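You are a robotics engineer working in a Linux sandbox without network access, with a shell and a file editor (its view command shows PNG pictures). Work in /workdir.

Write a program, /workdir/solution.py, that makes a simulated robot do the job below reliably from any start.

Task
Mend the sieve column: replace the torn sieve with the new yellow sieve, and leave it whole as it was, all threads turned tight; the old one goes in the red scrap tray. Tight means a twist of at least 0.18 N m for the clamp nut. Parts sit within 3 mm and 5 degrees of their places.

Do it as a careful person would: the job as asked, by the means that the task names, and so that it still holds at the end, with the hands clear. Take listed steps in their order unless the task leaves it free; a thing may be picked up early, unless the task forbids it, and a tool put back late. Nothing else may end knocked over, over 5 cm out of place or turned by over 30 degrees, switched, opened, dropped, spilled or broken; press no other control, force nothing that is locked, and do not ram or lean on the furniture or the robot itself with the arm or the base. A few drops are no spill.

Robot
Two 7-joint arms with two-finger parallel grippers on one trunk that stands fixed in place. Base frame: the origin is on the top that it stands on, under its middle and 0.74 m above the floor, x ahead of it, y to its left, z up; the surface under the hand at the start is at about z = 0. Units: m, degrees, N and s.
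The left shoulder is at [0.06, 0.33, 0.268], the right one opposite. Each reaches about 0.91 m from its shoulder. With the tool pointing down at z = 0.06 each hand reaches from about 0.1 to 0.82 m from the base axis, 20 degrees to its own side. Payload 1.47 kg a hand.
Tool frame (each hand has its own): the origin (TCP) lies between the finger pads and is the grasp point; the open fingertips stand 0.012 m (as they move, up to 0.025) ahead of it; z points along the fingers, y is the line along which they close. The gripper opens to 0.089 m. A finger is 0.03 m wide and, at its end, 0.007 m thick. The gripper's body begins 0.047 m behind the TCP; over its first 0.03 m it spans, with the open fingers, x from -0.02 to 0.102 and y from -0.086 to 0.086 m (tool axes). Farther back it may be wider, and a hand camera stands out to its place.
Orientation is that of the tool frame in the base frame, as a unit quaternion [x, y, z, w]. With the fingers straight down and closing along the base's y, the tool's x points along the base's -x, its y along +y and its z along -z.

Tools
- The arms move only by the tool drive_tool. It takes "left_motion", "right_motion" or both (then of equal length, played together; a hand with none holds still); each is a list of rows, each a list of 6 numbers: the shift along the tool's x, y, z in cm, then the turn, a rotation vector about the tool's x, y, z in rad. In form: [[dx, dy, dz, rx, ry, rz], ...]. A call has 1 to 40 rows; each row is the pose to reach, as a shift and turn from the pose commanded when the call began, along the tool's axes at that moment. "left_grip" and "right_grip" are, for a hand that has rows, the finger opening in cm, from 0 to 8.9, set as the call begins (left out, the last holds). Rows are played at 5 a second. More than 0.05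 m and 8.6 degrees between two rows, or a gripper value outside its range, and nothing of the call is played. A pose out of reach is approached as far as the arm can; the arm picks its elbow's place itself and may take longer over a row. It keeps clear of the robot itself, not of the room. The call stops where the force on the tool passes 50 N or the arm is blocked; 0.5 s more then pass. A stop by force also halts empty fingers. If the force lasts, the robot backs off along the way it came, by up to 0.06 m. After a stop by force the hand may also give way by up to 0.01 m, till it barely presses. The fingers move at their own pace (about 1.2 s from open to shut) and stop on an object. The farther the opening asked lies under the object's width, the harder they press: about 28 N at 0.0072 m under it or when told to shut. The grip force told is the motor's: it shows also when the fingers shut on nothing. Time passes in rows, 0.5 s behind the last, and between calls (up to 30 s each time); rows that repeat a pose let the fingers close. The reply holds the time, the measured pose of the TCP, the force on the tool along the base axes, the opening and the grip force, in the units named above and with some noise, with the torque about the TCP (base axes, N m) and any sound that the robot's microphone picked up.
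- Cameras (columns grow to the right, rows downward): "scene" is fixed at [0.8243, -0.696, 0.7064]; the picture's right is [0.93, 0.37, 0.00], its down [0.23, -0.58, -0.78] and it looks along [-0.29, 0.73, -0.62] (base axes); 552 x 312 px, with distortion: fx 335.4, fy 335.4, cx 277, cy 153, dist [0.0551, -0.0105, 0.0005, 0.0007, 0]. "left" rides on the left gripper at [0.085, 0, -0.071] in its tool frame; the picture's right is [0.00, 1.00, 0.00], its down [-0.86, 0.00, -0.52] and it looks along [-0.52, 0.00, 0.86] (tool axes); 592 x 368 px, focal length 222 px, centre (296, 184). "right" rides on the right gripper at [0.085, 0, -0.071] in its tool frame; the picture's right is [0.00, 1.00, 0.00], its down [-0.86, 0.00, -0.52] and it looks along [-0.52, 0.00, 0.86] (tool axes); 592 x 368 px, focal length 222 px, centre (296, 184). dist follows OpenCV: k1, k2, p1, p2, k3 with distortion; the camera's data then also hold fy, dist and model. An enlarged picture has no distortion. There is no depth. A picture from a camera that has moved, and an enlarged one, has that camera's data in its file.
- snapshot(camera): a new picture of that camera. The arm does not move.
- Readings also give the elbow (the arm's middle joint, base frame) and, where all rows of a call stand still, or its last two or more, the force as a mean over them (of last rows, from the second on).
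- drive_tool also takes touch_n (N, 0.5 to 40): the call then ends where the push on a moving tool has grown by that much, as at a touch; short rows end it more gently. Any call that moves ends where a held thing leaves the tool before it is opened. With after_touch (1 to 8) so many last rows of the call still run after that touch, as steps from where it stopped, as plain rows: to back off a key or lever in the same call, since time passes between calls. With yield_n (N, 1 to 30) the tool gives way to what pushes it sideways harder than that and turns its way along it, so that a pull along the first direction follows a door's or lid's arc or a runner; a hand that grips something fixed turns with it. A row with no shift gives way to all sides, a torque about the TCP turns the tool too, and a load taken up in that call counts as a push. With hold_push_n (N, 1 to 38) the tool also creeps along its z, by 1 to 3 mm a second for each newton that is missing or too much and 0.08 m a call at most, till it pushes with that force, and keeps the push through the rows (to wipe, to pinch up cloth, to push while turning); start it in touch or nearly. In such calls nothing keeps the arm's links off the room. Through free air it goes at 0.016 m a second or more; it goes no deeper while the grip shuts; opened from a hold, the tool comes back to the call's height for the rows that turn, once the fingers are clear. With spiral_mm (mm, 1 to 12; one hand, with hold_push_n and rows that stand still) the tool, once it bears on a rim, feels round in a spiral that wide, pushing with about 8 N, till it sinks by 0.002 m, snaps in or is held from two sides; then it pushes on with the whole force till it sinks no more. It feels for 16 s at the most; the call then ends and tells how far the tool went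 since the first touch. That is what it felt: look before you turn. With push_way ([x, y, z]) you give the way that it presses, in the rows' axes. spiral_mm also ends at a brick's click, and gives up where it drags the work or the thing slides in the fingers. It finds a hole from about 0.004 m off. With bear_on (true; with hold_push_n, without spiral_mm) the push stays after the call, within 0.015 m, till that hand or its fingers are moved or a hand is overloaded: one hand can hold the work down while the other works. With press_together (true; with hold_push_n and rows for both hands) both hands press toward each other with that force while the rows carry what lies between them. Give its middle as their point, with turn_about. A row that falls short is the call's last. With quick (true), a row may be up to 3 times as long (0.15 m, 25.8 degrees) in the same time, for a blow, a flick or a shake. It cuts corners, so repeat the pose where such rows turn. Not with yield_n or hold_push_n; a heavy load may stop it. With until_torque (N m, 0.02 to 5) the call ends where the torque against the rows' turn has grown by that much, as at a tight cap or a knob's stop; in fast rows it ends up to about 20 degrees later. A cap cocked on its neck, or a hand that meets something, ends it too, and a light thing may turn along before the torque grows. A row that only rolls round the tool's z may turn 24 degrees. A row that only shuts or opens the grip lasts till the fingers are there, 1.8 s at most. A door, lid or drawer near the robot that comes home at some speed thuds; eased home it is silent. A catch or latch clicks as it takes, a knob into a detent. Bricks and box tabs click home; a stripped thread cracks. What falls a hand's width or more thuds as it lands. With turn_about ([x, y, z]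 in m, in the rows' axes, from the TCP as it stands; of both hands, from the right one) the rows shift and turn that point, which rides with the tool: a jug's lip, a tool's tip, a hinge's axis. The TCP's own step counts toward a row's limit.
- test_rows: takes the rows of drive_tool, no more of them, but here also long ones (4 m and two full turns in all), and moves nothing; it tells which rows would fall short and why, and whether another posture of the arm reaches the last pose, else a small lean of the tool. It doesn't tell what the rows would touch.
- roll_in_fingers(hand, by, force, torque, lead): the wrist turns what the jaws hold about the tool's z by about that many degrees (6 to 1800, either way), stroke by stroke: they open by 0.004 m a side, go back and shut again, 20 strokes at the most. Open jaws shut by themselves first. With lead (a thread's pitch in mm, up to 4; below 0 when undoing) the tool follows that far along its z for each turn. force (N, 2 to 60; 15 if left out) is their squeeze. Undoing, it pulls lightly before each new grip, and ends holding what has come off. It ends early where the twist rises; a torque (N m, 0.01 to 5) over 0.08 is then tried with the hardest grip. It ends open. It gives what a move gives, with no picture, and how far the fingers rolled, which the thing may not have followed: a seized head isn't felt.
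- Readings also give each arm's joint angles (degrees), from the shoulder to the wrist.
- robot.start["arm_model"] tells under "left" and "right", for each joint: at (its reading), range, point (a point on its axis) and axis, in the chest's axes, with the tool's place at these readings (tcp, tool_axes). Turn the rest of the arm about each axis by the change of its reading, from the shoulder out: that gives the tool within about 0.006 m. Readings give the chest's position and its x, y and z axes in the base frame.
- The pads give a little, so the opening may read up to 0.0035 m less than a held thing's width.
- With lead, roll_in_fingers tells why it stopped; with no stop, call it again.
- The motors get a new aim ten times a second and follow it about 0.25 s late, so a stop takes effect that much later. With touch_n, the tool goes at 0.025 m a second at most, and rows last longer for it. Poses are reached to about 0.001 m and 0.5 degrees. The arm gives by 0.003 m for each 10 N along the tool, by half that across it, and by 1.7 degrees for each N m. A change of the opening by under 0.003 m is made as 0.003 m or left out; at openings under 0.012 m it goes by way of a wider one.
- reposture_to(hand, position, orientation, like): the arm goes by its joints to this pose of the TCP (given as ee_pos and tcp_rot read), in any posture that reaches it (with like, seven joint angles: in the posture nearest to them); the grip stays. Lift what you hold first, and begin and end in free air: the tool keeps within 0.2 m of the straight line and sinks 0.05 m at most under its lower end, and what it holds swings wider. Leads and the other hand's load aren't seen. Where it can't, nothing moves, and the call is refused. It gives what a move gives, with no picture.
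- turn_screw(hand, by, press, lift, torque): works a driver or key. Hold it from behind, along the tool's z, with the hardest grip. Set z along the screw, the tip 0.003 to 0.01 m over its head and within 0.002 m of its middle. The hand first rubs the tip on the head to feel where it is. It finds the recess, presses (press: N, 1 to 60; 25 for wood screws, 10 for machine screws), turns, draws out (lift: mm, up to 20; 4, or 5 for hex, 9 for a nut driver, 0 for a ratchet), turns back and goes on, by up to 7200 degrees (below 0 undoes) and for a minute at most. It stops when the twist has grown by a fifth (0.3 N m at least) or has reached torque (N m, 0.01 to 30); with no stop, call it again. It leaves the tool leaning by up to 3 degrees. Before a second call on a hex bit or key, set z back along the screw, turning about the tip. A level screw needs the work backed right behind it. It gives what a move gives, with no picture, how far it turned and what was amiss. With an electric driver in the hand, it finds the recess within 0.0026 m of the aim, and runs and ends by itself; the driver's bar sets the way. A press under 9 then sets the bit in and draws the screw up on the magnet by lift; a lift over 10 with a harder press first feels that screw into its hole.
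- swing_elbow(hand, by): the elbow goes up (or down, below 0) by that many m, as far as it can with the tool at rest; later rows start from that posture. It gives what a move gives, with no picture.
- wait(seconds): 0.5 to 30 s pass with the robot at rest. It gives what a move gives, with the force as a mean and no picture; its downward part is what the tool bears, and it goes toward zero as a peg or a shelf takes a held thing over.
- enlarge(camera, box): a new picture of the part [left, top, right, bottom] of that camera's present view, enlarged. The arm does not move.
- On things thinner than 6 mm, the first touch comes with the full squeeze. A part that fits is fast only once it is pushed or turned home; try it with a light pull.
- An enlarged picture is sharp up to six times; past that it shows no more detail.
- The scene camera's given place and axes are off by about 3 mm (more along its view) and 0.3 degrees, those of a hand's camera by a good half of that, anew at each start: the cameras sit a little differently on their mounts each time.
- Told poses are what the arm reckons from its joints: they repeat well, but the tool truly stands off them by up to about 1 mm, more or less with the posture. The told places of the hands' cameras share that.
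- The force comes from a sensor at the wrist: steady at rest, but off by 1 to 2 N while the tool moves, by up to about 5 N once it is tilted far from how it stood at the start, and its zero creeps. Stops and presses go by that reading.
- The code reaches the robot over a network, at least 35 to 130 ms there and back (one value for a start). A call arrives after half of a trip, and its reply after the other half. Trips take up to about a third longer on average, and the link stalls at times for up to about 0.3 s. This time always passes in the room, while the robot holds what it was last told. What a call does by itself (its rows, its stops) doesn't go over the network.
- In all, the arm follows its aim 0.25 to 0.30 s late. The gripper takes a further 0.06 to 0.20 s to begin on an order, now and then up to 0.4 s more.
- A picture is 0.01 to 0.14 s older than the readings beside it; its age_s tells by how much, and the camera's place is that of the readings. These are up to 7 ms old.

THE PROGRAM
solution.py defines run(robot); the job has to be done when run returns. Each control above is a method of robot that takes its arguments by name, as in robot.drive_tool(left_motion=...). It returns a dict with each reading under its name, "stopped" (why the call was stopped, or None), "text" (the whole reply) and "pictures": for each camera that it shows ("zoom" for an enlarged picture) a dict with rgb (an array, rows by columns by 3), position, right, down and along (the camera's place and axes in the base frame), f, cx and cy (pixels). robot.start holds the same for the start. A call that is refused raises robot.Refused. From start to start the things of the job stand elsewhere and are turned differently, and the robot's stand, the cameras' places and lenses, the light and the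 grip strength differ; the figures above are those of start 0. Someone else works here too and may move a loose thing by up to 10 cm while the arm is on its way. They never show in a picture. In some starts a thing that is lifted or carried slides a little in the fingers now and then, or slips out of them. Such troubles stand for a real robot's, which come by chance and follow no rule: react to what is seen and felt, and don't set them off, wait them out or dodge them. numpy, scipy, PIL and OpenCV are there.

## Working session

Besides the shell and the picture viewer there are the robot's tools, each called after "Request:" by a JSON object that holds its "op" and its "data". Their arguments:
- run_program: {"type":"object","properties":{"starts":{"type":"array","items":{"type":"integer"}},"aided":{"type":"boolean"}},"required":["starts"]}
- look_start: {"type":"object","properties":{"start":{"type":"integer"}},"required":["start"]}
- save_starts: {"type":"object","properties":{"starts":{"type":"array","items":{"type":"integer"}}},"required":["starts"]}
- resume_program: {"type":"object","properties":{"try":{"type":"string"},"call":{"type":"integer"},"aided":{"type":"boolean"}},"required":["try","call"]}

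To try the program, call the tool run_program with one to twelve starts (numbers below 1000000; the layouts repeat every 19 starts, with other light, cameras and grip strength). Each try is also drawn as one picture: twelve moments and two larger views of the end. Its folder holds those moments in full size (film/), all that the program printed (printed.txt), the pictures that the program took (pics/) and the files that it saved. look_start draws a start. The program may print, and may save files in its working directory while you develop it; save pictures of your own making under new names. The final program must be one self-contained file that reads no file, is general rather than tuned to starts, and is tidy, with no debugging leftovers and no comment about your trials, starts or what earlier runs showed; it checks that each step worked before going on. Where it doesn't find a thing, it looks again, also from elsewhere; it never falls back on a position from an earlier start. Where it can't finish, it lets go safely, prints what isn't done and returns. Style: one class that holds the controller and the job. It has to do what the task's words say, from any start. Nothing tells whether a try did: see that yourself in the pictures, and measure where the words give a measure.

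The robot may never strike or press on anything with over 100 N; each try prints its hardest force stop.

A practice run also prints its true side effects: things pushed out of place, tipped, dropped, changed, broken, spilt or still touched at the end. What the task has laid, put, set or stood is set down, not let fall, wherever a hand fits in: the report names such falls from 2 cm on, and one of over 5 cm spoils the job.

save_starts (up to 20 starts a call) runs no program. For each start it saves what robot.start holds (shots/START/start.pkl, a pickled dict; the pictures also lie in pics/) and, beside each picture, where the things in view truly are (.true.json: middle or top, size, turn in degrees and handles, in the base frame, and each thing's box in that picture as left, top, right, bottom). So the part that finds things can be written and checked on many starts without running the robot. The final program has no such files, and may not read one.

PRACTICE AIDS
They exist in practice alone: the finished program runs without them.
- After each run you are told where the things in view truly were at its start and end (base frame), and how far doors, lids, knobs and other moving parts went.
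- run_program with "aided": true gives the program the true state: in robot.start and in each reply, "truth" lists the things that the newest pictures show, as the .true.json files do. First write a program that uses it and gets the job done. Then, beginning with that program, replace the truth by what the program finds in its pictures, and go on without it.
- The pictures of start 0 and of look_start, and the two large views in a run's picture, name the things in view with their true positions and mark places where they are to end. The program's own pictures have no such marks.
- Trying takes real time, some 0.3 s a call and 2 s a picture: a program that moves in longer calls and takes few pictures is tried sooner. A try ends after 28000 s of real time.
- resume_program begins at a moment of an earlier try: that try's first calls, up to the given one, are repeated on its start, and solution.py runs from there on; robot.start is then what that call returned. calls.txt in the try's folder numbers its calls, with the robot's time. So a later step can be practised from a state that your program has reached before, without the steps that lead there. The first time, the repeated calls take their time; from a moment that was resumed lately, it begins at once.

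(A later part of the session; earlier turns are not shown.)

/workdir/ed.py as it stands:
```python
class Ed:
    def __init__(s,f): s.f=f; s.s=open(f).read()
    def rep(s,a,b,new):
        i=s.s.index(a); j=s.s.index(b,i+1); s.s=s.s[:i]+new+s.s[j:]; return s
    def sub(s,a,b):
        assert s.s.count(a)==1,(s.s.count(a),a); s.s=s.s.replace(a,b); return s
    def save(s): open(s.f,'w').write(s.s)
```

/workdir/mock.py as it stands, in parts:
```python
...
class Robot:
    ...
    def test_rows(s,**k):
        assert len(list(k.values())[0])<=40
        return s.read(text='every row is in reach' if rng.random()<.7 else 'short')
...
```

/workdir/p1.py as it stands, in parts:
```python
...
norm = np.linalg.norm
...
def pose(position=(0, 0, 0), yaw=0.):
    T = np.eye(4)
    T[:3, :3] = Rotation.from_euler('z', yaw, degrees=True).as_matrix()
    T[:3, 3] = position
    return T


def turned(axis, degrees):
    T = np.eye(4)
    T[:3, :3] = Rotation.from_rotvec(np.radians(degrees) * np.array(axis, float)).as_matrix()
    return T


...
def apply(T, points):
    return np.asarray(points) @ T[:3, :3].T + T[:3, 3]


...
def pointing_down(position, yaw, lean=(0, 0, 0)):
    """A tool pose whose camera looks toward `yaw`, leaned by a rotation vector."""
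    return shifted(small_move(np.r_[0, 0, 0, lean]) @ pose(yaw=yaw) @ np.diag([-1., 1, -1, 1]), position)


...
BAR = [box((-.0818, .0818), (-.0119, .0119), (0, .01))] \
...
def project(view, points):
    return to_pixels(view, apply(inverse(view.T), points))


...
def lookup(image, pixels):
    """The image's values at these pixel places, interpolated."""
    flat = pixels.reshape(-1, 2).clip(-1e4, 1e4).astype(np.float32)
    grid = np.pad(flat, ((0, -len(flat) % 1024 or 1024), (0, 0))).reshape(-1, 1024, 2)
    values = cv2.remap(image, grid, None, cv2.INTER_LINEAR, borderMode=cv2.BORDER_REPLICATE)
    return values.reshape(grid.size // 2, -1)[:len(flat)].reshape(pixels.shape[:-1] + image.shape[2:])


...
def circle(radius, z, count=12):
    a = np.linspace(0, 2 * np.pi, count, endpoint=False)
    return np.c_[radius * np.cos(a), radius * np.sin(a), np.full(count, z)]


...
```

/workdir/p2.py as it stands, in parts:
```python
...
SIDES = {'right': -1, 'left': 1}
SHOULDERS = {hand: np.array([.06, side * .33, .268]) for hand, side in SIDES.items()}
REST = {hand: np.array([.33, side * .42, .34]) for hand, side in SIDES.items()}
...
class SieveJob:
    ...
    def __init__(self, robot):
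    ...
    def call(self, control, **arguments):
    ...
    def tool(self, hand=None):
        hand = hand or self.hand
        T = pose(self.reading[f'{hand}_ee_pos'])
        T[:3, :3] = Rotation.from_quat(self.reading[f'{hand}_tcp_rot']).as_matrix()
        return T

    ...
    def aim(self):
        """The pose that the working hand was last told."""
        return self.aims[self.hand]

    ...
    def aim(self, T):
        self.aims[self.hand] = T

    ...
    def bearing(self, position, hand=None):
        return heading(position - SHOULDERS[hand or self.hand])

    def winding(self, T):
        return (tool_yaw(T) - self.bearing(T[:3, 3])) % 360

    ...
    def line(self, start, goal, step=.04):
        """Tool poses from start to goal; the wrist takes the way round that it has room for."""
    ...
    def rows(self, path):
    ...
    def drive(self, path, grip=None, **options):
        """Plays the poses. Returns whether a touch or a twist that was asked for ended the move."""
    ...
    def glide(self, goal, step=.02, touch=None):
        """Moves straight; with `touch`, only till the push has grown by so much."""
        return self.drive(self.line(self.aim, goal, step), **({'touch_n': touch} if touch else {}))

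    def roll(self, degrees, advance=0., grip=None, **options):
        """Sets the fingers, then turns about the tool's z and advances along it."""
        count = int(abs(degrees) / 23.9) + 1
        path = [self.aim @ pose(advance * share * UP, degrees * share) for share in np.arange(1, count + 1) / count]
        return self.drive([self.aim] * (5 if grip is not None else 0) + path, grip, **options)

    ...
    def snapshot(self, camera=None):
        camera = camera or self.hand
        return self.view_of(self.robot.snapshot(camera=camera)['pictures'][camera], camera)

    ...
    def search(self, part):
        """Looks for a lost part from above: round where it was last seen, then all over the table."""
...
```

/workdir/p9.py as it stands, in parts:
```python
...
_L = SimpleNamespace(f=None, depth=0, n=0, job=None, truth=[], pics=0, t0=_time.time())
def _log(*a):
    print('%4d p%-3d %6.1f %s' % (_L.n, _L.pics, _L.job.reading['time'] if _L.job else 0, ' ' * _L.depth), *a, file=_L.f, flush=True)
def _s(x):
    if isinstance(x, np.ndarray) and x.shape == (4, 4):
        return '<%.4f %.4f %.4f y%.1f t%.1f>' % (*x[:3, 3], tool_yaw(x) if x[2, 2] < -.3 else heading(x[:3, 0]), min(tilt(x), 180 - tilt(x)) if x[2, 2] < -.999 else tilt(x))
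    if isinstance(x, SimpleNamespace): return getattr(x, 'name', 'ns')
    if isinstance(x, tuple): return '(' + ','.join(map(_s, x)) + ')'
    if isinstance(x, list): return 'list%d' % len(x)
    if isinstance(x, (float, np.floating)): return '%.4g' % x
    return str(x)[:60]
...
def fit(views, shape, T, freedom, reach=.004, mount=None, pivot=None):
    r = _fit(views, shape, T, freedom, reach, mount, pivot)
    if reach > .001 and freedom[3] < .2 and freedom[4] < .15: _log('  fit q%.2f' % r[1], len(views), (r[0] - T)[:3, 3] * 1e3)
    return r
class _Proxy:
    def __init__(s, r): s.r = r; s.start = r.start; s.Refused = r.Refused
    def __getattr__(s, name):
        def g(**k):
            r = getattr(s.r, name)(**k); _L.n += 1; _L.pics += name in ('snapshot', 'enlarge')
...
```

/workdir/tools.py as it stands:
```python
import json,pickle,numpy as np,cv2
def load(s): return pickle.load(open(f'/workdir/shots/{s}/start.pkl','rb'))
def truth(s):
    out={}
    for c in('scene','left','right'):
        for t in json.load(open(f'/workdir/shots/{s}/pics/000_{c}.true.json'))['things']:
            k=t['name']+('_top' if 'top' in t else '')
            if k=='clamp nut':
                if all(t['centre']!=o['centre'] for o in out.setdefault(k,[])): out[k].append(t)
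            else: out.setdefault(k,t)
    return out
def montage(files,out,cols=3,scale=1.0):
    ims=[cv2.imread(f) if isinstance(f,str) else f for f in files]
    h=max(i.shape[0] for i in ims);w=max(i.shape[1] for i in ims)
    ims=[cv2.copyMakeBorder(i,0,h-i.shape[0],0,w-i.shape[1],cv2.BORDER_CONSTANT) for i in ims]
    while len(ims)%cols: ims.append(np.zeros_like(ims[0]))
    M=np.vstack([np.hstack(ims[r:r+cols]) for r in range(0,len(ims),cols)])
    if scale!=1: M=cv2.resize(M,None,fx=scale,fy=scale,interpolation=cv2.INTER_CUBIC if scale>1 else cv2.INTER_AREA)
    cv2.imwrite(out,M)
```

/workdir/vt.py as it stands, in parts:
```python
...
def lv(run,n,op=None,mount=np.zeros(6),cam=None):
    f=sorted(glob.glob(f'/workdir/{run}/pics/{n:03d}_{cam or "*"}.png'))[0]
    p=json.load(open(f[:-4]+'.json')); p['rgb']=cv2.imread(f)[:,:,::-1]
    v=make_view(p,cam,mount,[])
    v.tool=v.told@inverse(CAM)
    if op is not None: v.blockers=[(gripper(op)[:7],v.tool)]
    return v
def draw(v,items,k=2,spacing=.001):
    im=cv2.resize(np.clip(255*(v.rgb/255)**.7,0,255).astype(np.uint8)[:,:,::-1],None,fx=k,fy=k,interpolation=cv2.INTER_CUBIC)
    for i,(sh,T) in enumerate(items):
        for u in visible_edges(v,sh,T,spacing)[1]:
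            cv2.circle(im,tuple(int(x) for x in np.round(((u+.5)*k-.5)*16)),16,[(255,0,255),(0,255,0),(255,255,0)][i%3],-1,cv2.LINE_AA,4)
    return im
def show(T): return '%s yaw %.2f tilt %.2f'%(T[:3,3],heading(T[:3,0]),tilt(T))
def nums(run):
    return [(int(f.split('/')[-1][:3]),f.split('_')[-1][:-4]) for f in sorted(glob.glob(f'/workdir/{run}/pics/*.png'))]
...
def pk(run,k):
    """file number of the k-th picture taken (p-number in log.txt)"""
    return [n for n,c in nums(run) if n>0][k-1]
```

```bash
cd /workdir && cat > e_elbow.py <<'E'


def _main(job):
    job.hand='left'; r=job.robot
    def st(tag): print(tag, job.reading['time'], job.reading['left_joint angles'], job.reading['left_elbow'], _s(job.tool()))
    def txt(t): print('   ', ' | '.join(l for l in t.split('\n') if not l.startswith(('left_', 'right_', 'chest', 'time')))[:420])
    st('now'); txt(r.start['text'])
    goal=pointing_down((.4977,-.1352,.14),-172.7)
    txt(r.test_rows(**job.rows(job.line(job.aim,goal)))['text'])
    job.call('swing_elbow',hand='left',by=.2); st('swung'); txt(job.reading['text'])
    job.aim=job.tool()
    txt(r.test_rows(**job.rows(job.line(job.aim,goal)))['text'])
    job.drive(job.line(job.aim,goal)+[goal]); st('moved')
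    try:
        job.call('swing_elbow',hand='left',by=.2); st('swung'); txt(job.reading['text'])
    except RuntimeError as e: print(e)
    job.glide(pointing_down((.5,-.1,.3),-172.7)); st('up')
    for k in range(2):
        job.roll(200); st('roll+'); job.roll(-200); st('roll-')
    job.glide(pointing_down((.5,.3,.3),-172.7),.04); st('left')
    job.glide(pointing_down((.5,-.1,.3),60),.04); st('right+turn')
    job.glide(pointing_down((.5,.3,.3),-172.7),.04); st('left+turn')
E
cat p1.py p2.py p9.py e_elbow.py > solution.py
```

```text
(no output)
```

Request:
{"op": "resume_program", "data": {"try": "016_start26", "call": 324, "aided": true}}

```text
start 26: the program crashed; ended at 554 s after 0 calls; force stops 0; side effects: none; picture: runs/017_start26/film.png
truly, at the start (base frame, m): sieve clamp middle [0.57, 0.05, 0.091], turned 97.0 degrees; white fines pan middle [0.57, 0.05, 0.029], turned 97.0 degrees; blue sieve middle [0.57, 0.05, 0.053], turned 97.0 degrees; green sieve middle [0.57, 0.05, 0.077], turned 97.0 degrees; yellow sieve middle [0.554, 0.31, 0.021], turned 92.0 degrees; red sieve middle [0.57, 0.05, 0.125], turned 97.0 degrees; sieve cover middle [0.57, 0.05, 0.146], turned 97.0 degrees; clamp bar middle [0.57, 0.05, 0.164], turned 97.0 degrees; clamp nut middle [0.578, -0.016, 0.179], turned 97.0 degrees; clamp nut middle [0.562, 0.115, 0.179], turned 97.0 degrees; torn sieve middle [0.57, 0.05, 0.101], turned 97.0 degrees; red scrap tray top [0.527, -0.322, 0.004], turned 104.0 degrees; leaflet middle [0.239, -0.017, 0.133], turned 88.0 degrees
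truly, at the end (base frame, m): sieve clamp middle [0.571, 0.05, 0.091], turned 97.0 degrees; white fines pan middle [0.571, 0.05, 0.029], turned 97.0 degrees; blue sieve middle [0.571, 0.05, 0.053], turned 97.0 degrees; green sieve middle [0.571, 0.05, 0.077], turned 97.0 degrees; yellow sieve middle [0.572, 0.05, 0.101], turned 96.0 degrees; red sieve middle [0.572, 0.05, 0.125], turned 97.0 degrees; sieve cover middle [0.496, -0.136, 0.012], turned 72.0 degrees; clamp bar middle [0.448, 0.009, 0.005], turned 90.0 degrees; clamp nut middle [0.58, -0.124, 0.011], turned -138.0 degrees; clamp nut middle [0.46, 0.176, 0.011], turned -105.0 degrees; torn sieve middle [0.518, -0.296, 0.019], turned 59.0 degrees; red scrap tray top [0.527, -0.322, 0.004], turned 104.0 degrees; leaflet middle [0.239, -0.017, 0.133], turned 88.0 degrees; red scrap tray middle [0.527, -0.322, 0.015], turned 104.0 degrees; drying pan middle [0.31, -0.315, 0.012], turned -79.0 degrees; support block middle [0.169, -0.475, 0.015], turned 178.0 degrees
Traceback (most recent call last):
  File "solution.py", line 1633, in run
    _L.f = open('log.txt', 'w'); job = SieveJob(_Proxy(robot))
                                       ~~~~~~~~^^^^^^^^^^^^^^^
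  File "solution.py", line 557, in __init__
    self.lenses = {hand: make_view(robot.start['pictures'][hand], hand, np.zeros(6), []) for hand in SHOULDERS}
                                   ~~~~~~~~~~~~~~~~~~~~~~~^^^^^^
KeyError: 'right'
```

```bash
cd /workdir && python - <<'E'
from ed import Ed
Ed('p9.py').sub("def __init__(s, r): s.r = r; s.start = r.start; s.Refused = r.Refused","""def __init__(s, r):
        s.r = r; s.start = dict(r.start); s.Refused = r.Refused
        if len(s.start.get('pictures') or {}) < 3: s.start['pictures'] = {c: r.snapshot(camera=c)['pictures'][c] for c in ('scene', 'left', 'right')}""").save()
E
cat p1.py p2.py p9.py e_elbow.py > solution.py
```

```text
(no output)
```

Request:
{"op": "resume_program", "data": {"try": "016_start26", "call": 324, "aided": true}}

```text
start 26: the program ran to its end; ended at 579 s after 16 calls; force stops 0; side effects: none; picture: runs/018_start26/film.png
truly, at the start (base frame, m): sieve clamp middle [0.57, 0.05, 0.091], turned 97.0 degrees; white fines pan middle [0.57, 0.05, 0.029], turned 97.0 degrees; blue sieve middle [0.57, 0.05, 0.053], turned 97.0 degrees; green sieve middle [0.57, 0.05, 0.077], turned 97.0 degrees; yellow sieve middle [0.554, 0.31, 0.021], turned 92.0 degrees; red sieve middle [0.57, 0.05, 0.125], turned 97.0 degrees; sieve cover middle [0.57, 0.05, 0.146], turned 97.0 degrees; clamp bar middle [0.57, 0.05, 0.164], turned 97.0 degrees; clamp nut middle [0.578, -0.016, 0.179], turned 97.0 degrees; clamp nut middle [0.562, 0.115, 0.179], turned 97.0 degrees; torn sieve middle [0.57, 0.05, 0.101], turned 97.0 degrees; red scrap tray top [0.527, -0.322, 0.004], turned 104.0 degrees; leaflet middle [0.239, -0.017, 0.133], turned 88.0 degrees
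truly, at the end (base frame, m): sieve clamp middle [0.571, 0.05, 0.091], turned 97.0 degrees; white fines pan middle [0.571, 0.05, 0.029], turned 97.0 degrees; blue sieve middle [0.571, 0.05, 0.053], turned 97.0 degrees; green sieve middle [0.571, 0.05, 0.077], turned 97.0 degrees; yellow sieve middle [0.572, 0.05, 0.101], turned 96.0 degrees; red sieve middle [0.572, 0.05, 0.125], turned 97.0 degrees; sieve cover middle [0.496, -0.136, 0.012], turned 72.0 degrees; clamp bar middle [0.448, 0.009, 0.005], turned 90.0 degrees; clamp nut middle [0.58, -0.124, 0.011], turned -138.0 degrees; clamp nut middle [0.46, 0.176, 0.011], turned -105.0 degrees; torn sieve middle [0.518, -0.296, 0.019], turned 59.0 degrees; red scrap tray top [0.527, -0.322, 0.004], turned 104.0 degrees; sieve board middle [0.514, 0.345, 0.007], turned 92.0 degrees; drying pan middle [0.31, -0.315, 0.012], turned -79.0 degrees; support block middle [0.169, -0.475, 0.015], turned 178.0 degrees; red scrap tray middle [0.527, -0.322, 0.015], turned 104.0 degrees
now 554.2 [175.4, -65.1, -92.9, 74.9, -65.2, 93.5, 78.3] [0.3301, 0.299, 0.389] <0.5359 -0.0707 0.1979 y-172.2 t0.4>
    left hand out of reach, approached as far as the arm can: row 1 (row 1: joint 1 at its end (1 is at the shoulder); short by 0.022 m and 1.0 degrees) | left joints allow a turn about the tool's z of: [250.0, -90.0]
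    left hand would fall short: row 1, 2, 3 (row 1: joint 1 at its end (1 is at the shoulder); short by 0.029 m and 0.0 degrees; another posture of the arm reaches the last pose)
swung 555.6 [175.4, -65.1, -92.9, 74.9, -65.2, 93.5, 78.3] [0.3301, 0.299, 0.389] <0.5360 -0.0706 0.1978 y-172.2 t0.4>
    left hand out of reach, approached as far as the arm can: row 1
    left hand would fall short: row 1, 2, 3 (row 1: joint 1 at its end (1 is at the shoulder); short by 0.029 m and 0.0 degrees; another posture of the arm reaches the last pose)
moved 556.5 [175.6, -65.1, -93.0, 75.0, -65.2, 93.3, 78.5] [0.33, 0.298, 0.3889] <0.5345 -0.0720 0.1967 y-172.2 t0.4>
swung 557.4 [175.6, -65.1, -93.0, 75.0, -65.2, 93.3, 78.5] [0.33, 0.298, 0.3889] <0.5345 -0.0720 0.1967 y-172.2 t0.4>
    left hand out of reach, approached as far as the arm can: row 1
up 558.8 [175.3, -57.3, -94.3, 70.6, -57.8, 96.2, 74.9] [0.3119, 0.2979, 0.423] <0.5369 -0.0557 0.2589 y-171.7 t0.7>
roll+ 561.3 [175.4, -63.1, -86.6, 69.9, -65.3, 101.0, -123.6] [0.323, 0.2989, 0.403] <0.5369 -0.0560 0.2590 y-12.3 t0.7>
roll- 563.7 [175.2, -56.9, -94.9, 70.8, -57.2, 95.7, 74.7] [0.312, 0.298, 0.4239] <0.5373 -0.0557 0.2577 y-171.7 t0.6>
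roll+ 566.1 [175.4, -62.9, -86.9, 69.9, -65.1, 101.0, -123.5] [0.323, 0.299, 0.4041] <0.5369 -0.0555 0.2589 y-11.9 t0.7>
roll- 568.5 [175.2, -56.4, -95.5, 70.9, -56.4, 95.3, 74.4] [0.31, 0.299, 0.426] <0.5362 -0.0555 0.2588 y-171.9 t0.8>
left 571.3 [105.5, -64.5, -70.5, 108.4, -58.9, 97.9, 48.8] [0.176, 0.564, 0.4101] <0.5310 0.3449 0.2547 y-172.0 t0.9>
right+turn 575.3 [175.8, -62.7, -87.4, 69.5, -65.0, 101.1, -50.8] [0.322, 0.296, 0.405] <0.5371 -0.0564 0.2583 y60.7 t0.5>
left+turn 579.1 [102.0, -55.0, -74.7, 109.3, -51.7, 90.0, 44.5] [0.1579, 0.5459, 0.447] <0.5318 0.3446 0.2542 y-171.9 t0.9>
```

```bash
cd /workdir; cat > e_elbow.py <<'E'


def _main(job):
    r=job.robot; _L.job=job; rng=np.random.default_rng(1)
    def J(): return np.array(job.reading[job.hand+'_joint angles'])
    def st(tag): _log(tag, J().round().astype(int), 'elb', job.reading[job.hand+'_elbow'][2], 'err %.1f' % (1e3*norm((job.tool()-job.aim)[:3,3])), 'w %.0f r %.2f' % (job.winding(job.aim), norm((job.aim[:3,3]-SHOULDERS[job.hand])[:2])))
    for job.hand, side in SIDES.items():
        st('start')
        job.roll(side*J()[-1]/2)
        for k in range(16):
            if abs(J()[2])>15:
                if job.hand=='left': job.call('swing_elbow',hand='left',by=.2); st('   swung')
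                else:
                    j=J(); like=[job.bearing(job.aim[:3,3]),j[1],0,j[3],0,j[5],j[6]]
                    try: job.call('reposture_to',hand='right',position=job.aim[:3,3].tolist(),orientation=Rotation.from_matrix(job.aim[:3,:3]).as_quat().tolist(),like=like); st('   repost')
                    except RuntimeError as e: _log(e)
                job.aim=job.tool()
            p=np.array([rng.uniform(.45,.6),side*rng.uniform(-.08,.35),rng.uniform(.25,.28)]) if k%5<4 and k<15 else REST[job.hand]
            T=pointing_down(p,job.bearing(p)+rng.uniform(35,325))
            job.drive(job.line(job.aim,T)+[T]); st('moved')
E
cat p1.py p2.py p9.py e_elbow.py > solution.py
```

```text
(no output)
```

Request:
{"op": "run_program", "data": {"starts": [26], "aided": true}}

```text
start 26: the program ran to its end; ended at 124 s after 47 calls; force stops 0; side effects: none; picture: runs/019_start26/film.png
truly, at the start (base frame, m): sieve clamp middle [0.57, 0.05, 0.091], turned 97.0 degrees; white fines pan middle [0.57, 0.05, 0.029], turned 97.0 degrees; blue sieve middle [0.57, 0.05, 0.053], turned 97.0 degrees; green sieve middle [0.57, 0.05, 0.077], turned 97.0 degrees; yellow sieve middle [0.554, 0.31, 0.021], turned 92.0 degrees; red sieve middle [0.57, 0.05, 0.125], turned 97.0 degrees; sieve cover middle [0.57, 0.05, 0.146], turned 97.0 degrees; clamp bar middle [0.57, 0.05, 0.164], turned 97.0 degrees; clamp nut middle [0.578, -0.016, 0.179], turned 97.0 degrees; clamp nut middle [0.562, 0.115, 0.179], turned 97.0 degrees; torn sieve middle [0.57, 0.05, 0.101], turned 97.0 degrees; red scrap tray top [0.527, -0.322, 0.004], turned 104.0 degrees; leaflet middle [0.239, -0.017, 0.133], turned 88.0 degrees
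truly, at the end (base frame, m): sieve clamp middle [0.57, 0.05, 0.091], turned 97.0 degrees; white fines pan middle [0.57, 0.05, 0.029], turned 97.0 degrees; blue sieve middle [0.57, 0.05, 0.053], turned 97.0 degrees; green sieve middle [0.57, 0.05, 0.077], turned 97.0 degrees; yellow sieve middle [0.554, 0.31, 0.021], turned 92.0 degrees; red sieve middle [0.57, 0.05, 0.125], turned 97.0 degrees; sieve cover middle [0.57, 0.05, 0.146], turned 97.0 degrees; clamp bar middle [0.57, 0.05, 0.164], turned 97.0 degrees; clamp nut middle [0.578, -0.016, 0.179], turned 97.0 degrees; clamp nut middle [0.562, 0.115, 0.179], turned 97.0 degrees; torn sieve middle [0.57, 0.05, 0.101], turned 97.0 degrees; red scrap tray top [0.527, -0.322, 0.004], turned 104.0 degrees; drying pan middle [0.31, -0.315, 0.012], turned -79.0 degrees; support block middle [0.169, -0.475, 0.015], turned 178.0 degrees; sieve board middle [0.514, 0.345, 0.007], turned 92.0 degrees; red scrap tray middle [0.527, -0.322, 0.015], turned 104.0 degrees
```

```bash
cd /workdir && sed 's/  */ /g; s/ p0//' runs/019_start26/log.txt | cut -c1-120
```

```text
 0 0.0 start [ 58 -20 -19 105 -6 94 -140] elb 0.561 err 0.0 w 327 r 0.37
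 2 3.8 moved [ 36 -2 -36 114 -1 67 -129] elb 0.5617 err 0.7 w 310 r 0.47
 3 5.3 repost [ 10 -2 -10 114 0 67 -130] elb 0.562 err 0.4 w 310 r 0.47
 4 9.6 moved [ 22 3 6 105 0 72 27] elb 0.5581 err 1.4 w 154 r 0.49
 5 11.8 moved [30 31 15 68 -7 82 -7] elb 0.4931 err 1.8 w 191 r 0.62
 6 14.6 moved [ 10 -6 -1 118 0 68 14] elb 0.565 err 0.6 w 167 r 0.45
 7 18.6 moved [-17 -37 -1 131 0 87 107] elb 0.5331 err 1.1 w 74 r 0.28
 8 25.4 moved [ 28 16 9 92 -3 72 -71] elb 0.5359 err 1.1 w 253 r 0.55
 9 27.6 moved [ 17 0 8 108 0 72 -134] elb 0.561 err 1.2 w 314 r 0.48
 10 34.4 moved [22 11 -3 98 1 71 98] elb 0.5459 err 1.5 w 82 r 0.53
 11 38.7 moved [ 13 19 7 89 -2 73 -34] elb 0.5292 err 0.8 w 216 r 0.57
 12 41.6 moved [ -1 -38 -12 131 -7 87 -72] elb 0.5301 err 1.1 w 260 r 0.28
 13 44.0 moved [ -1 2 3 111 0 68 -8] elb 0.559 err 0.6 w 188 r 0.48
 14 48.2 moved [ 20 28 27 76 -12 79 -95] elb 0.506 err 1.6 w 282 r 0.60
 15 49.5 repost [ 38 25 3 77 -1 78 -102] elb 0.511 err 0.2 w 282 r 0.60
 16 53.1 moved [ 41 17 -11 87 3 75 -5] elb 0.5322 err 0.9 w 183 r 0.56
 17 55.8 moved [ 25 0 -15 113 0 67 -93] elb 0.561 err 0.9 w 273 r 0.47
 18 58.4 moved [ 7 -41 -17 132 -11 88 -40] elb 0.522 err 1.5 w 233 r 0.28
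 19 59.6 repost [-13 -38 -4 132 -2 86 -50] elb 0.531 err 0.3 w 233 r 0.28
 20 61.2 moved [ -4 -38 -10 131 -6 87 -77] elb 0.5301 err 0.8 w 263 r 0.28
 20 61.2 start [ 63 -32 -24 111 -12 99 -139] elb 0.542 err 0.0 w 26 r 0.31
 22 64.4 moved [ 44 -12 -33 123 -7 67 -116] elb 0.5639 err 1.2 w 59 r 0.42
 23 65.3 swung [ 44 -12 -33 123 -7 67 -116] elb 0.5639 err 0.7 w 59 r 0.42
 24 69.1 moved [ 40 11 -39 99 7 74 -14] elb 0.5491 err 0.7 w 172 r 0.52
 25 70.2 swung [ 40 10 -39 99 7 73 -14] elb 0.5491 err 0.9 w 172 r 0.52
 26 73.0 moved [ 63 27 -26 78 12 79 57] elb 0.5091 err 3.7 w 244 r 0.59
 27 73.9 swung [ 63 26 -26 78 12 79 57] elb 0.5091 err 3.6 w 244 r 0.59
 28 75.7 moved [ 50 25 -28 82 11 76 34] elb 0.514 err 1.5 w 220 r 0.59
 29 76.6 swung [ 50 25 -28 82 11 76 34] elb 0.514 err 1.4 w 220 r 0.59
 30 79.9 moved [ 28 -46 -30 130 -20 92 112] elb 0.505 err 2.3 w 268 r 0.28
 31 81.3 swung [ -5 -38 -9 131 -6 87 95] elb 0.5309 err 1.7 w 268 r 0.28
 32 84.9 moved [ 22 36 18 62 -11 83 120] elb 0.476 err 1.3 w 294 r 0.64
 33 85.8 swung [ 22 36 18 62 -11 83 120] elb 0.4761 err 1.2 w 294 r 0.64
 34 88.0 moved [ 0 1 19 112 0 67 50] elb 0.5599 err 0.3 w 230 r 0.48
 35 89.0 swung [ 0 1 19 112 0 67 51] elb 0.5599 err 0.3 w 230 r 0.48
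 36 90.6 moved [-6 11 13 96 -2 74 48] elb 0.5459 err 1.5 w 227 r 0.53
 37 92.6 moved [ -4 -8 13 121 2 67 94] elb 0.5651 err 0.9 w 276 r 0.43
 38 98.4 moved [ 21 -44 -26 131 -17 90 -106] elb 0.512 err 0.8 w 53 r 0.28
 39 99.6 swung [ -1 -39 -12 131 -7 87 -118] elb 0.5281 err 0.9 w 53 r 0.28
 40 103.0 moved [ 22 30 17 72 -9 79 -48] elb 0.496 err 2.1 w 127 r 0.62
 41 104.0 swung [ 22 30 17 72 -9 79 -48] elb 0.496 err 1.8 w 127 r 0.62
 42 107.2 moved [ 10 27 32 79 -14 77 -134] elb 0.508 err 0.7 w 37 r 0.60
 43 108.4 swung [ 23 25 15 79 -6 77 -139] elb 0.5129 err 0.6 w 37 r 0.60
 44 114.0 moved [ 28 2 -1 110 0 68 39] elb 0.5592 err 0.4 w 219 r 0.49
 45 116.0 moved [ 21 -4 -8 114 0 70 -19] elb 0.564 err 1.0 w 160 r 0.46
 46 120.8 moved [-11 -38 -5 132 -3 86 110] elb 0.5308 err 0.4 w 287 r 0.28
 47 123.5 moved [ 7 -40 -17 131 -11 88 51] elb 0.5249 err 0.4 w 218 r 0.28
 47 123.5 END real 90 cpu 0
```

```bash
cd /workdir && cat > fk.py <<'E'
import tools,numpy as np
from p1 import *
from scipy.optimize import least_squares
m=tools.load(2)['arm_model']['right']
def fk(q):
    T=np.eye(4)
    for a,p,x,v in zip(m['at'],m['point'],m['axis'],q): T=T@pose(p)@turned(np.array(x)/norm(x),v-a)@pose(-np.array(p))
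    P=np.eye(4); P[:3,:3]=np.array(m['tool_axes']).T; P[:3,3]=m['tcp']; return T@P
from scipy.spatial.transform import Rotation as R
def ik(G,q3,q0):
    def f(x):
        T=fk(np.r_[x[:2],q3,x[2:]]); return np.r_[(T-G)[:3,3]*1e3,R.from_matrix(T[:3,:3].T@G[:3,:3]).as_rotvec()*300]
    r=least_squares(f,np.delete(q0,2)); return np.r_[r.x[:2],q3,r.x[2:]],r.cost
if __name__=='__main__':
  for r,z in((.4,.07),(.45,.27),(.5,.07),(.55,.22),(.62,.08),(.65,.24),(.28,.34)):
    G=pointing_down((.06+r,-.33,z-.268),180); q0,_=ik(G,0,np.array([0,20,0,80,0,70,0.])); out=[]
    for d in(25,35,50,70):
        q1,c=ik(G,d,q0+(-d,0,0,0,0,0,0)); dev=max(norm((fk(q0+(q1-q0)*s)-G)[:3,3]) for s in np.linspace(0,1,11))
        out.append('%d: %.1fmm J1 %.0f J2 %.0f dq7 %.0f%s'%(d,dev*1e3,q1[0],q1[1],q1[6]-q0[6],'!'*int(c>1)))
    print(r,z,q0.round(),' | '.join(out))
E
python fk.py
```

```text
0.4 0.07 [  0.   3.   0. 143.   0.  34.   0.] 25: 0.7mm J1 -25 J2 3 dq7 2 | 35: 1.5mm J1 -35 J2 4 dq7 3 | 50: 4.0mm J1 -50 J2 5 dq7 5 | 70: 16.4mm J1 -71 J2 10 dq7 12
0.45 0.27 [  0.  -5.   0. 116.   0.  69.   0.] 25: 1.1mm J1 -26 J2 -6 dq7 -2 | 35: 2.5mm J1 -37 J2 -6 dq7 -3 | 50: 6.9mm J1 -53 J2 -8 dq7 -5 | 70: 32.8mm J1 -78 J2 -18 dq7 -14
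0.5 0.07 [  0.  19.   0. 121.   0.  40.   0.] 25: 4.7mm J1 -24 J2 21 dq7 9 | 35: 10.2mm J1 -34 J2 23 dq7 14 | 50: 26.3mm J1 -47 J2 28 dq7 22 | 70: 79.1mm J1 -63 J2 45 dq7 35
0.55 0.22 [ 0. 16.  0. 98.  0. 66.  0.] 25: 3.5mm J1 -22 J2 17 dq7 5 | 35: 7.4mm J1 -30 J2 19 dq7 8 | 50: 18.3mm J1 -42 J2 23 dq7 12 | 70: 50.9mm J1 -55 J2 34 dq7 22
0.62 0.08 [ 0. 38.  0. 88.  0. 54.  0.] 25: 8.4mm J1 -19 J2 41 dq7 11 | 35: 17.5mm J1 -26 J2 44 dq7 16 | 50: 39.7mm J1 -36 J2 50 dq7 23 | 70: 88.9mm J1 -45 J2 64 dq7 31
0.65 0.24 [ 0. 39.  0. 61.  0. 81.  0.] 25: 6.0mm J1 -14 J2 41 dq7 8 | 35: 12.1mm J1 -19 J2 43 dq7 11 | 50: 26.2mm J1 -26 J2 47 dq7 15 | 70: 54.8mm J1 -32 J2 56 dq7 21
0.28 0.34 [  0. -39.   0. 132.   0.  87.   0.] 25: 9.5mm J1 -39 J2 -45 dq7 -21 | 35: 25.7mm J1 -60 J2 -54 dq7 -34 | 50: 44.4mm J1 -86 J2 -61 dq7 -45! | 70: 97.6mm J1 -90 J2 -31 dq7 -24!
```

```bash
cd /workdir && grep -h ' calibrate <' runs/016_start2[23]/log.txt | sed 's/  */ /g' | cut -c1-170;  grep -h ' calibrate [lr]' runs/016_start2[23]/log.txt; grep -B9 -m1 'measure clamp bar True <0.4278' runs/016_start22/log.txt | sed 's/  */ /g' | cut -c1-120; grep -B5 -m1 'measure clamp bar True <0.6528' runs/016_start23/log.txt | sed 's/  */ /g' | cut -c1-120; python - <<'E'
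from vt import *
ims=[]
for run,ks in (('runs/016_start22',(182,183,184)),('runs/016_start23',(178,179,180))):
    ims.append(np.hstack([draw(lv(run,pk(run,k)),[],1) for k in ks]))
cv2.imwrite('v/a.png',cv2.resize(np.vstack(ims),None,fx=.8,fy=.8,interpolation=cv2.INTER_AREA))
E
```

```text
 21 p11 46.4 calibrate <0.4882 0.1495 0.0000 y147.5 t0.0> TRUE d=[ 0.2 -0.5 0. ] yaw 148.0 tilt 0 [-1.352 2.3643 2.7823 5.3431 0.5794 1.3445]
 257 p109 511.9 calibrate <0.4872 0.1487 0.0000 y147.5 t0.0> TRUE d=[-0.8 -1.3 0. ] yaw 148.0 tilt 0 [-0.8823 0.6428 -1.8235 2.0703 -1.8952 0.4048]
 21 p11 45.1 calibrate <0.5171 -0.1292 0.0000 y107.6 t0.0> TRUE d=[0.1 1.8 0. ] yaw 107.0 tilt 0 [ 0.5142 0.4025 -2.1731 2.5122 -0.1414 -0.5164]
 281 p122 520.8 calibrate <0.5177 -0.1314 0.0000 y107.9 t0.0> TRUE d=[ 0.7 -0.4 0. ] yaw 108.0 tilt 0 [-1.527 -0.3274 -1.7183 7.6428 2.6782 2.4915]
  13 p5     20.9   calibrate left
 248 p103  501.1   calibrate right
  13 p5     20.8   calibrate right
 273 p116  511.2   calibrate left
 413 p180 743.0 fit q0.75 3 [ 0.4462 -0.0947 0. ]
 413 p180 743.0 measure_clamp <0.4877 0.1499 0.0000 y147.4 t0.0> TRUE d=[-0.3 -0.1 0. ] yaw 148.0 tilt 0 
 414 p181 743.0 fit q0.93 1 [-0.3161 -0.6801 -0.1613]
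 414 p181 743.0 fit q0.94 1 [ 0.0805 -0.097 0.1434]
 414 p181 743.0 measure sieve cover True <0.4880 0.1485 0.1361 y177.3 t0.0> seated TRUE d=[-0. -0.5 1.6] yaw 166.0 tilt 
 414 p181 743.0 put_on -> True
 414 p181 743.0 put_on left clamp bar
 415 p181 746.3 travel <0.4237 0.0447 0.0501 y114.0 t0.0> [ 0.3185 -0.9595 -0.694 ] q7 21.1 elb 0.31
 418 p184 746.3 fit q0.91 3 [ 4.1553 5.1237 -7.8941]
 418 p184 746.3 measure clamp bar True <0.4278 0.0498 -0.0078 y150.0 t17.5> TRUE d=[ 3.1 4.5 -8. ] yaw 150.0 tilt 0
 394 p176 683.0 travel <0.6561 0.0076 0.0874 y-178.9 t0.0> [ 0.2282 -0.2931 0.3639] q7 32.6 elb 0.40
 395 p177 683.0 recognise (<0.6541 0.0080 0.0004 y28.1 t3.9>,0.7016) TRUE d=[ -12.8 24.7 -143.6] yaw -140.0 tilt 0
 395 p177 683.0 fit q0.63 2 [ 0.6252 -0.8765 0.7804]
 395 p177 683.0 confirm -> True
 398 p180 683.0 fit q0.77 3 [-1.3023 1.2371 -3.1718]
 398 p180 683.0 measure clamp bar True <0.6528 0.0093 -0.0027 y28.9 t10.6> TRUE d=[ -13.7 25.5 -146.8] yaw -140.0 tilt 0
```

View /workdir/v/a.png

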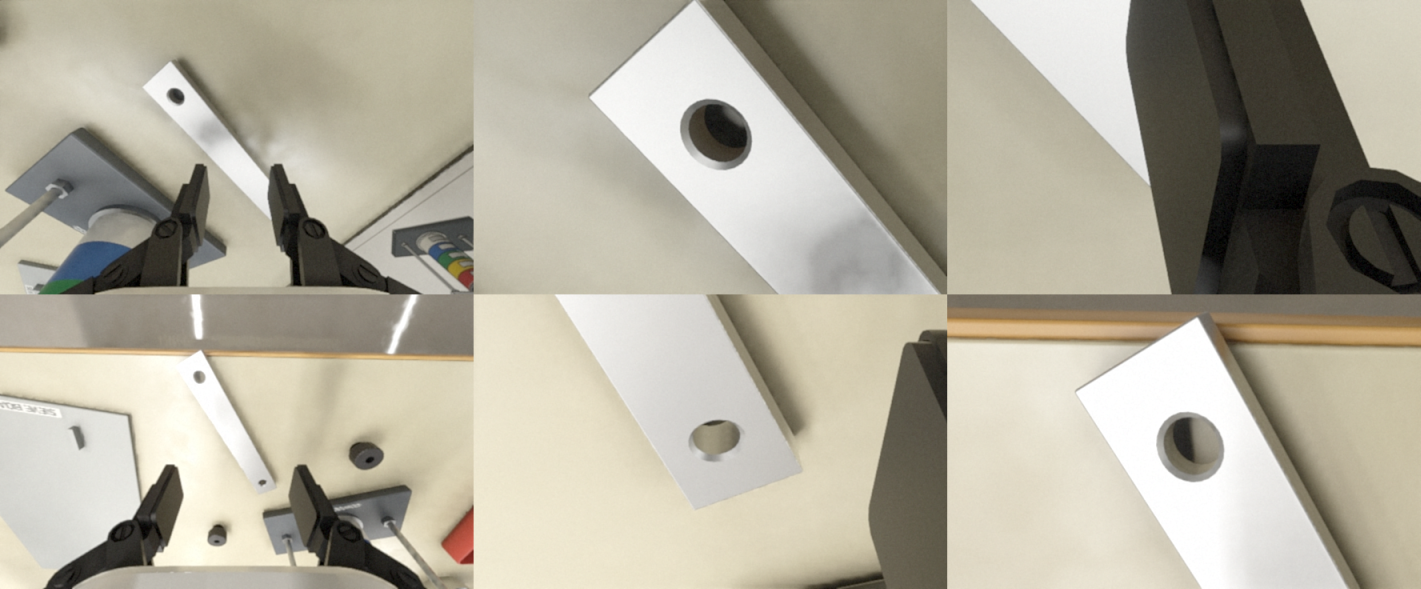

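```bash
cd /workdir && cat > lg.py <<'E'
import re,glob
from vt import *
def mounts(run):
    out={};h=None
    for l in open(run+'/log.txt'):
        m=re.search(r' calibrate (left|right)',l)
        if m: h=m.group(1)
        m=re.search(r' calibrate <.*\[(.*?)\]\s*$',l)
        if m: out[h]=np.array(m.group(1).split(),float)/1e3
    return out
def measures(run):
    """(pic no, name, ok, T, hand)"""
    hand=None
    for l in open(run+'/log.txt'):
        m=re.search(r' (take|put_on|take_off|scrap|confirm|set_down|release|read_label|insert|spin|calibrate) (left|right)',l)
        if m: hand=m.group(2)
        m=re.search(r' p(\d+) .* measure (.*?) (True|False) <(\S+) (\S+) (\S+) y(\S+) t(\S+)>',l)
        if m: yield int(m.group(1)),m.group(2),m.group(3)=='True',pose([float(m.group(i)) for i in(4,5,6)],float(m.group(7))),float(m.group(8)),hand
E
python - <<'E'
from lg import *
for s in range(19,31):
    run=f'runs/016_start{s}'; mo=mounts(run); ns=[n for n,c in nums(run) if n>0]; out={}
    for k,name,ok,T,t,h in measures(run):
        if ok and t==0 and name in('clamp nut','sieve cover') and h in mo:
            v=lv(run,ns[k-1],mount=mo[h])
            P=np.vstack([circle(.009,z,8) for z in(.011,.018)]) if name[0]=='c' else np.vstack([circle(.022,.005,12),circle(.008,.015,4)])
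            c=lookup(v.rgb,project(v,apply(T,P))); out.setdefault(name[6:],[]).append(c)
    v=lv(run,ns[0]); 
    print(s,*['%s max p50 %d p90 %d sat90 %d |'%(n,*np.percentile(np.vstack(c).max(1),(50,90)),np.percentile(np.ptp(np.vstack(c),axis=1),90)) for n,c in out.items()],'img med',np.median(v.rgb.max(2)))
for run,ks,T,h,op in (('runs/016_start22',(182,183,184),pose((.4237,.0447,0),150),'left',.042),('runs/016_start23',(178,179,180),pose((.6541,.008,0),28.1),'left',.075)):
    for h in ('left','right'):
        vs=[lv(run,pk(run,k),op,mounts(run)[h]) for k in ks]
        for fr in ([0,0,.1],[0,.05,.1]):
            r=fit(vs,BAR,T,[.01,.01,.004]+fr,.006,pivot=T); print(h,show(r[0]),'%.2f'%r[1])
E
```

```text
19 nut max p50 43 p90 59 sat90 3 | img med 143.0
20 nut max p50 76 p90 118 sat90 10 | cover max p50 65 p90 105 sat90 8 | img med 182.0
21 nut max p50 45 p90 55 sat90 6 | cover max p50 43 p90 60 sat90 4 | img med 159.0
22 nut max p50 49 p90 90 sat90 4 | cover max p50 92 p90 124 sat90 3 | img med 151.0
23 nut max p50 44 p90 61 sat90 6 | cover max p50 61 p90 92 sat90 6 | img med 159.0
24 nut max p50 42 p90 85 sat90 5 | cover max p50 41 p90 65 sat90 3 | img med 133.0
25 nut max p50 58 p90 105 sat90 8 | cover max p50 58 p90 75 sat90 5 | img med 164.0
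26 nut max p50 46 p90 62 sat90 7 | cover max p50 47 p90 54 sat90 7 | img med 148.0
27 nut max p50 48 p90 60 sat90 8 | cover max p50 48 p90 66 sat90 8 | img med 130.0
28 nut max p50 41 p90 52 sat90 5 | cover max p50 61 p90 100 sat90 6 | img med 140.0
29 nut max p50 50 p90 112 sat90 16 | cover max p50 62 p90 112 sat90 14 | img med 129.0
30 nut max p50 42 p90 90 sat90 8 | cover max p50 91 p90 115 sat90 9 | img med 150.0
left [0.4238 0.0447 0.0006] yaw 150.06 tilt 0.00 0.92
left [0.4237 0.0446 0.0008] yaw 150.16 tilt 0.19 0.91
right [0.425  0.0415 0.0039] yaw 150.00 tilt 0.00 0.91
right [0.425  0.0414 0.0041] yaw 150.13 tilt 0.26 0.92
left [ 0.6552  0.0089 -0.0017] yaw 28.44 tilt 0.00 0.68
left [ 0.6554  0.0088 -0.0011] yaw 28.30 tilt 0.57 0.67
right [ 0.6541  0.0073 -0.0004] yaw 28.46 tilt 0.00 0.68
right [0.6542 0.0072 0.0001] yaw 28.37 tilt 0.39 0.67
```

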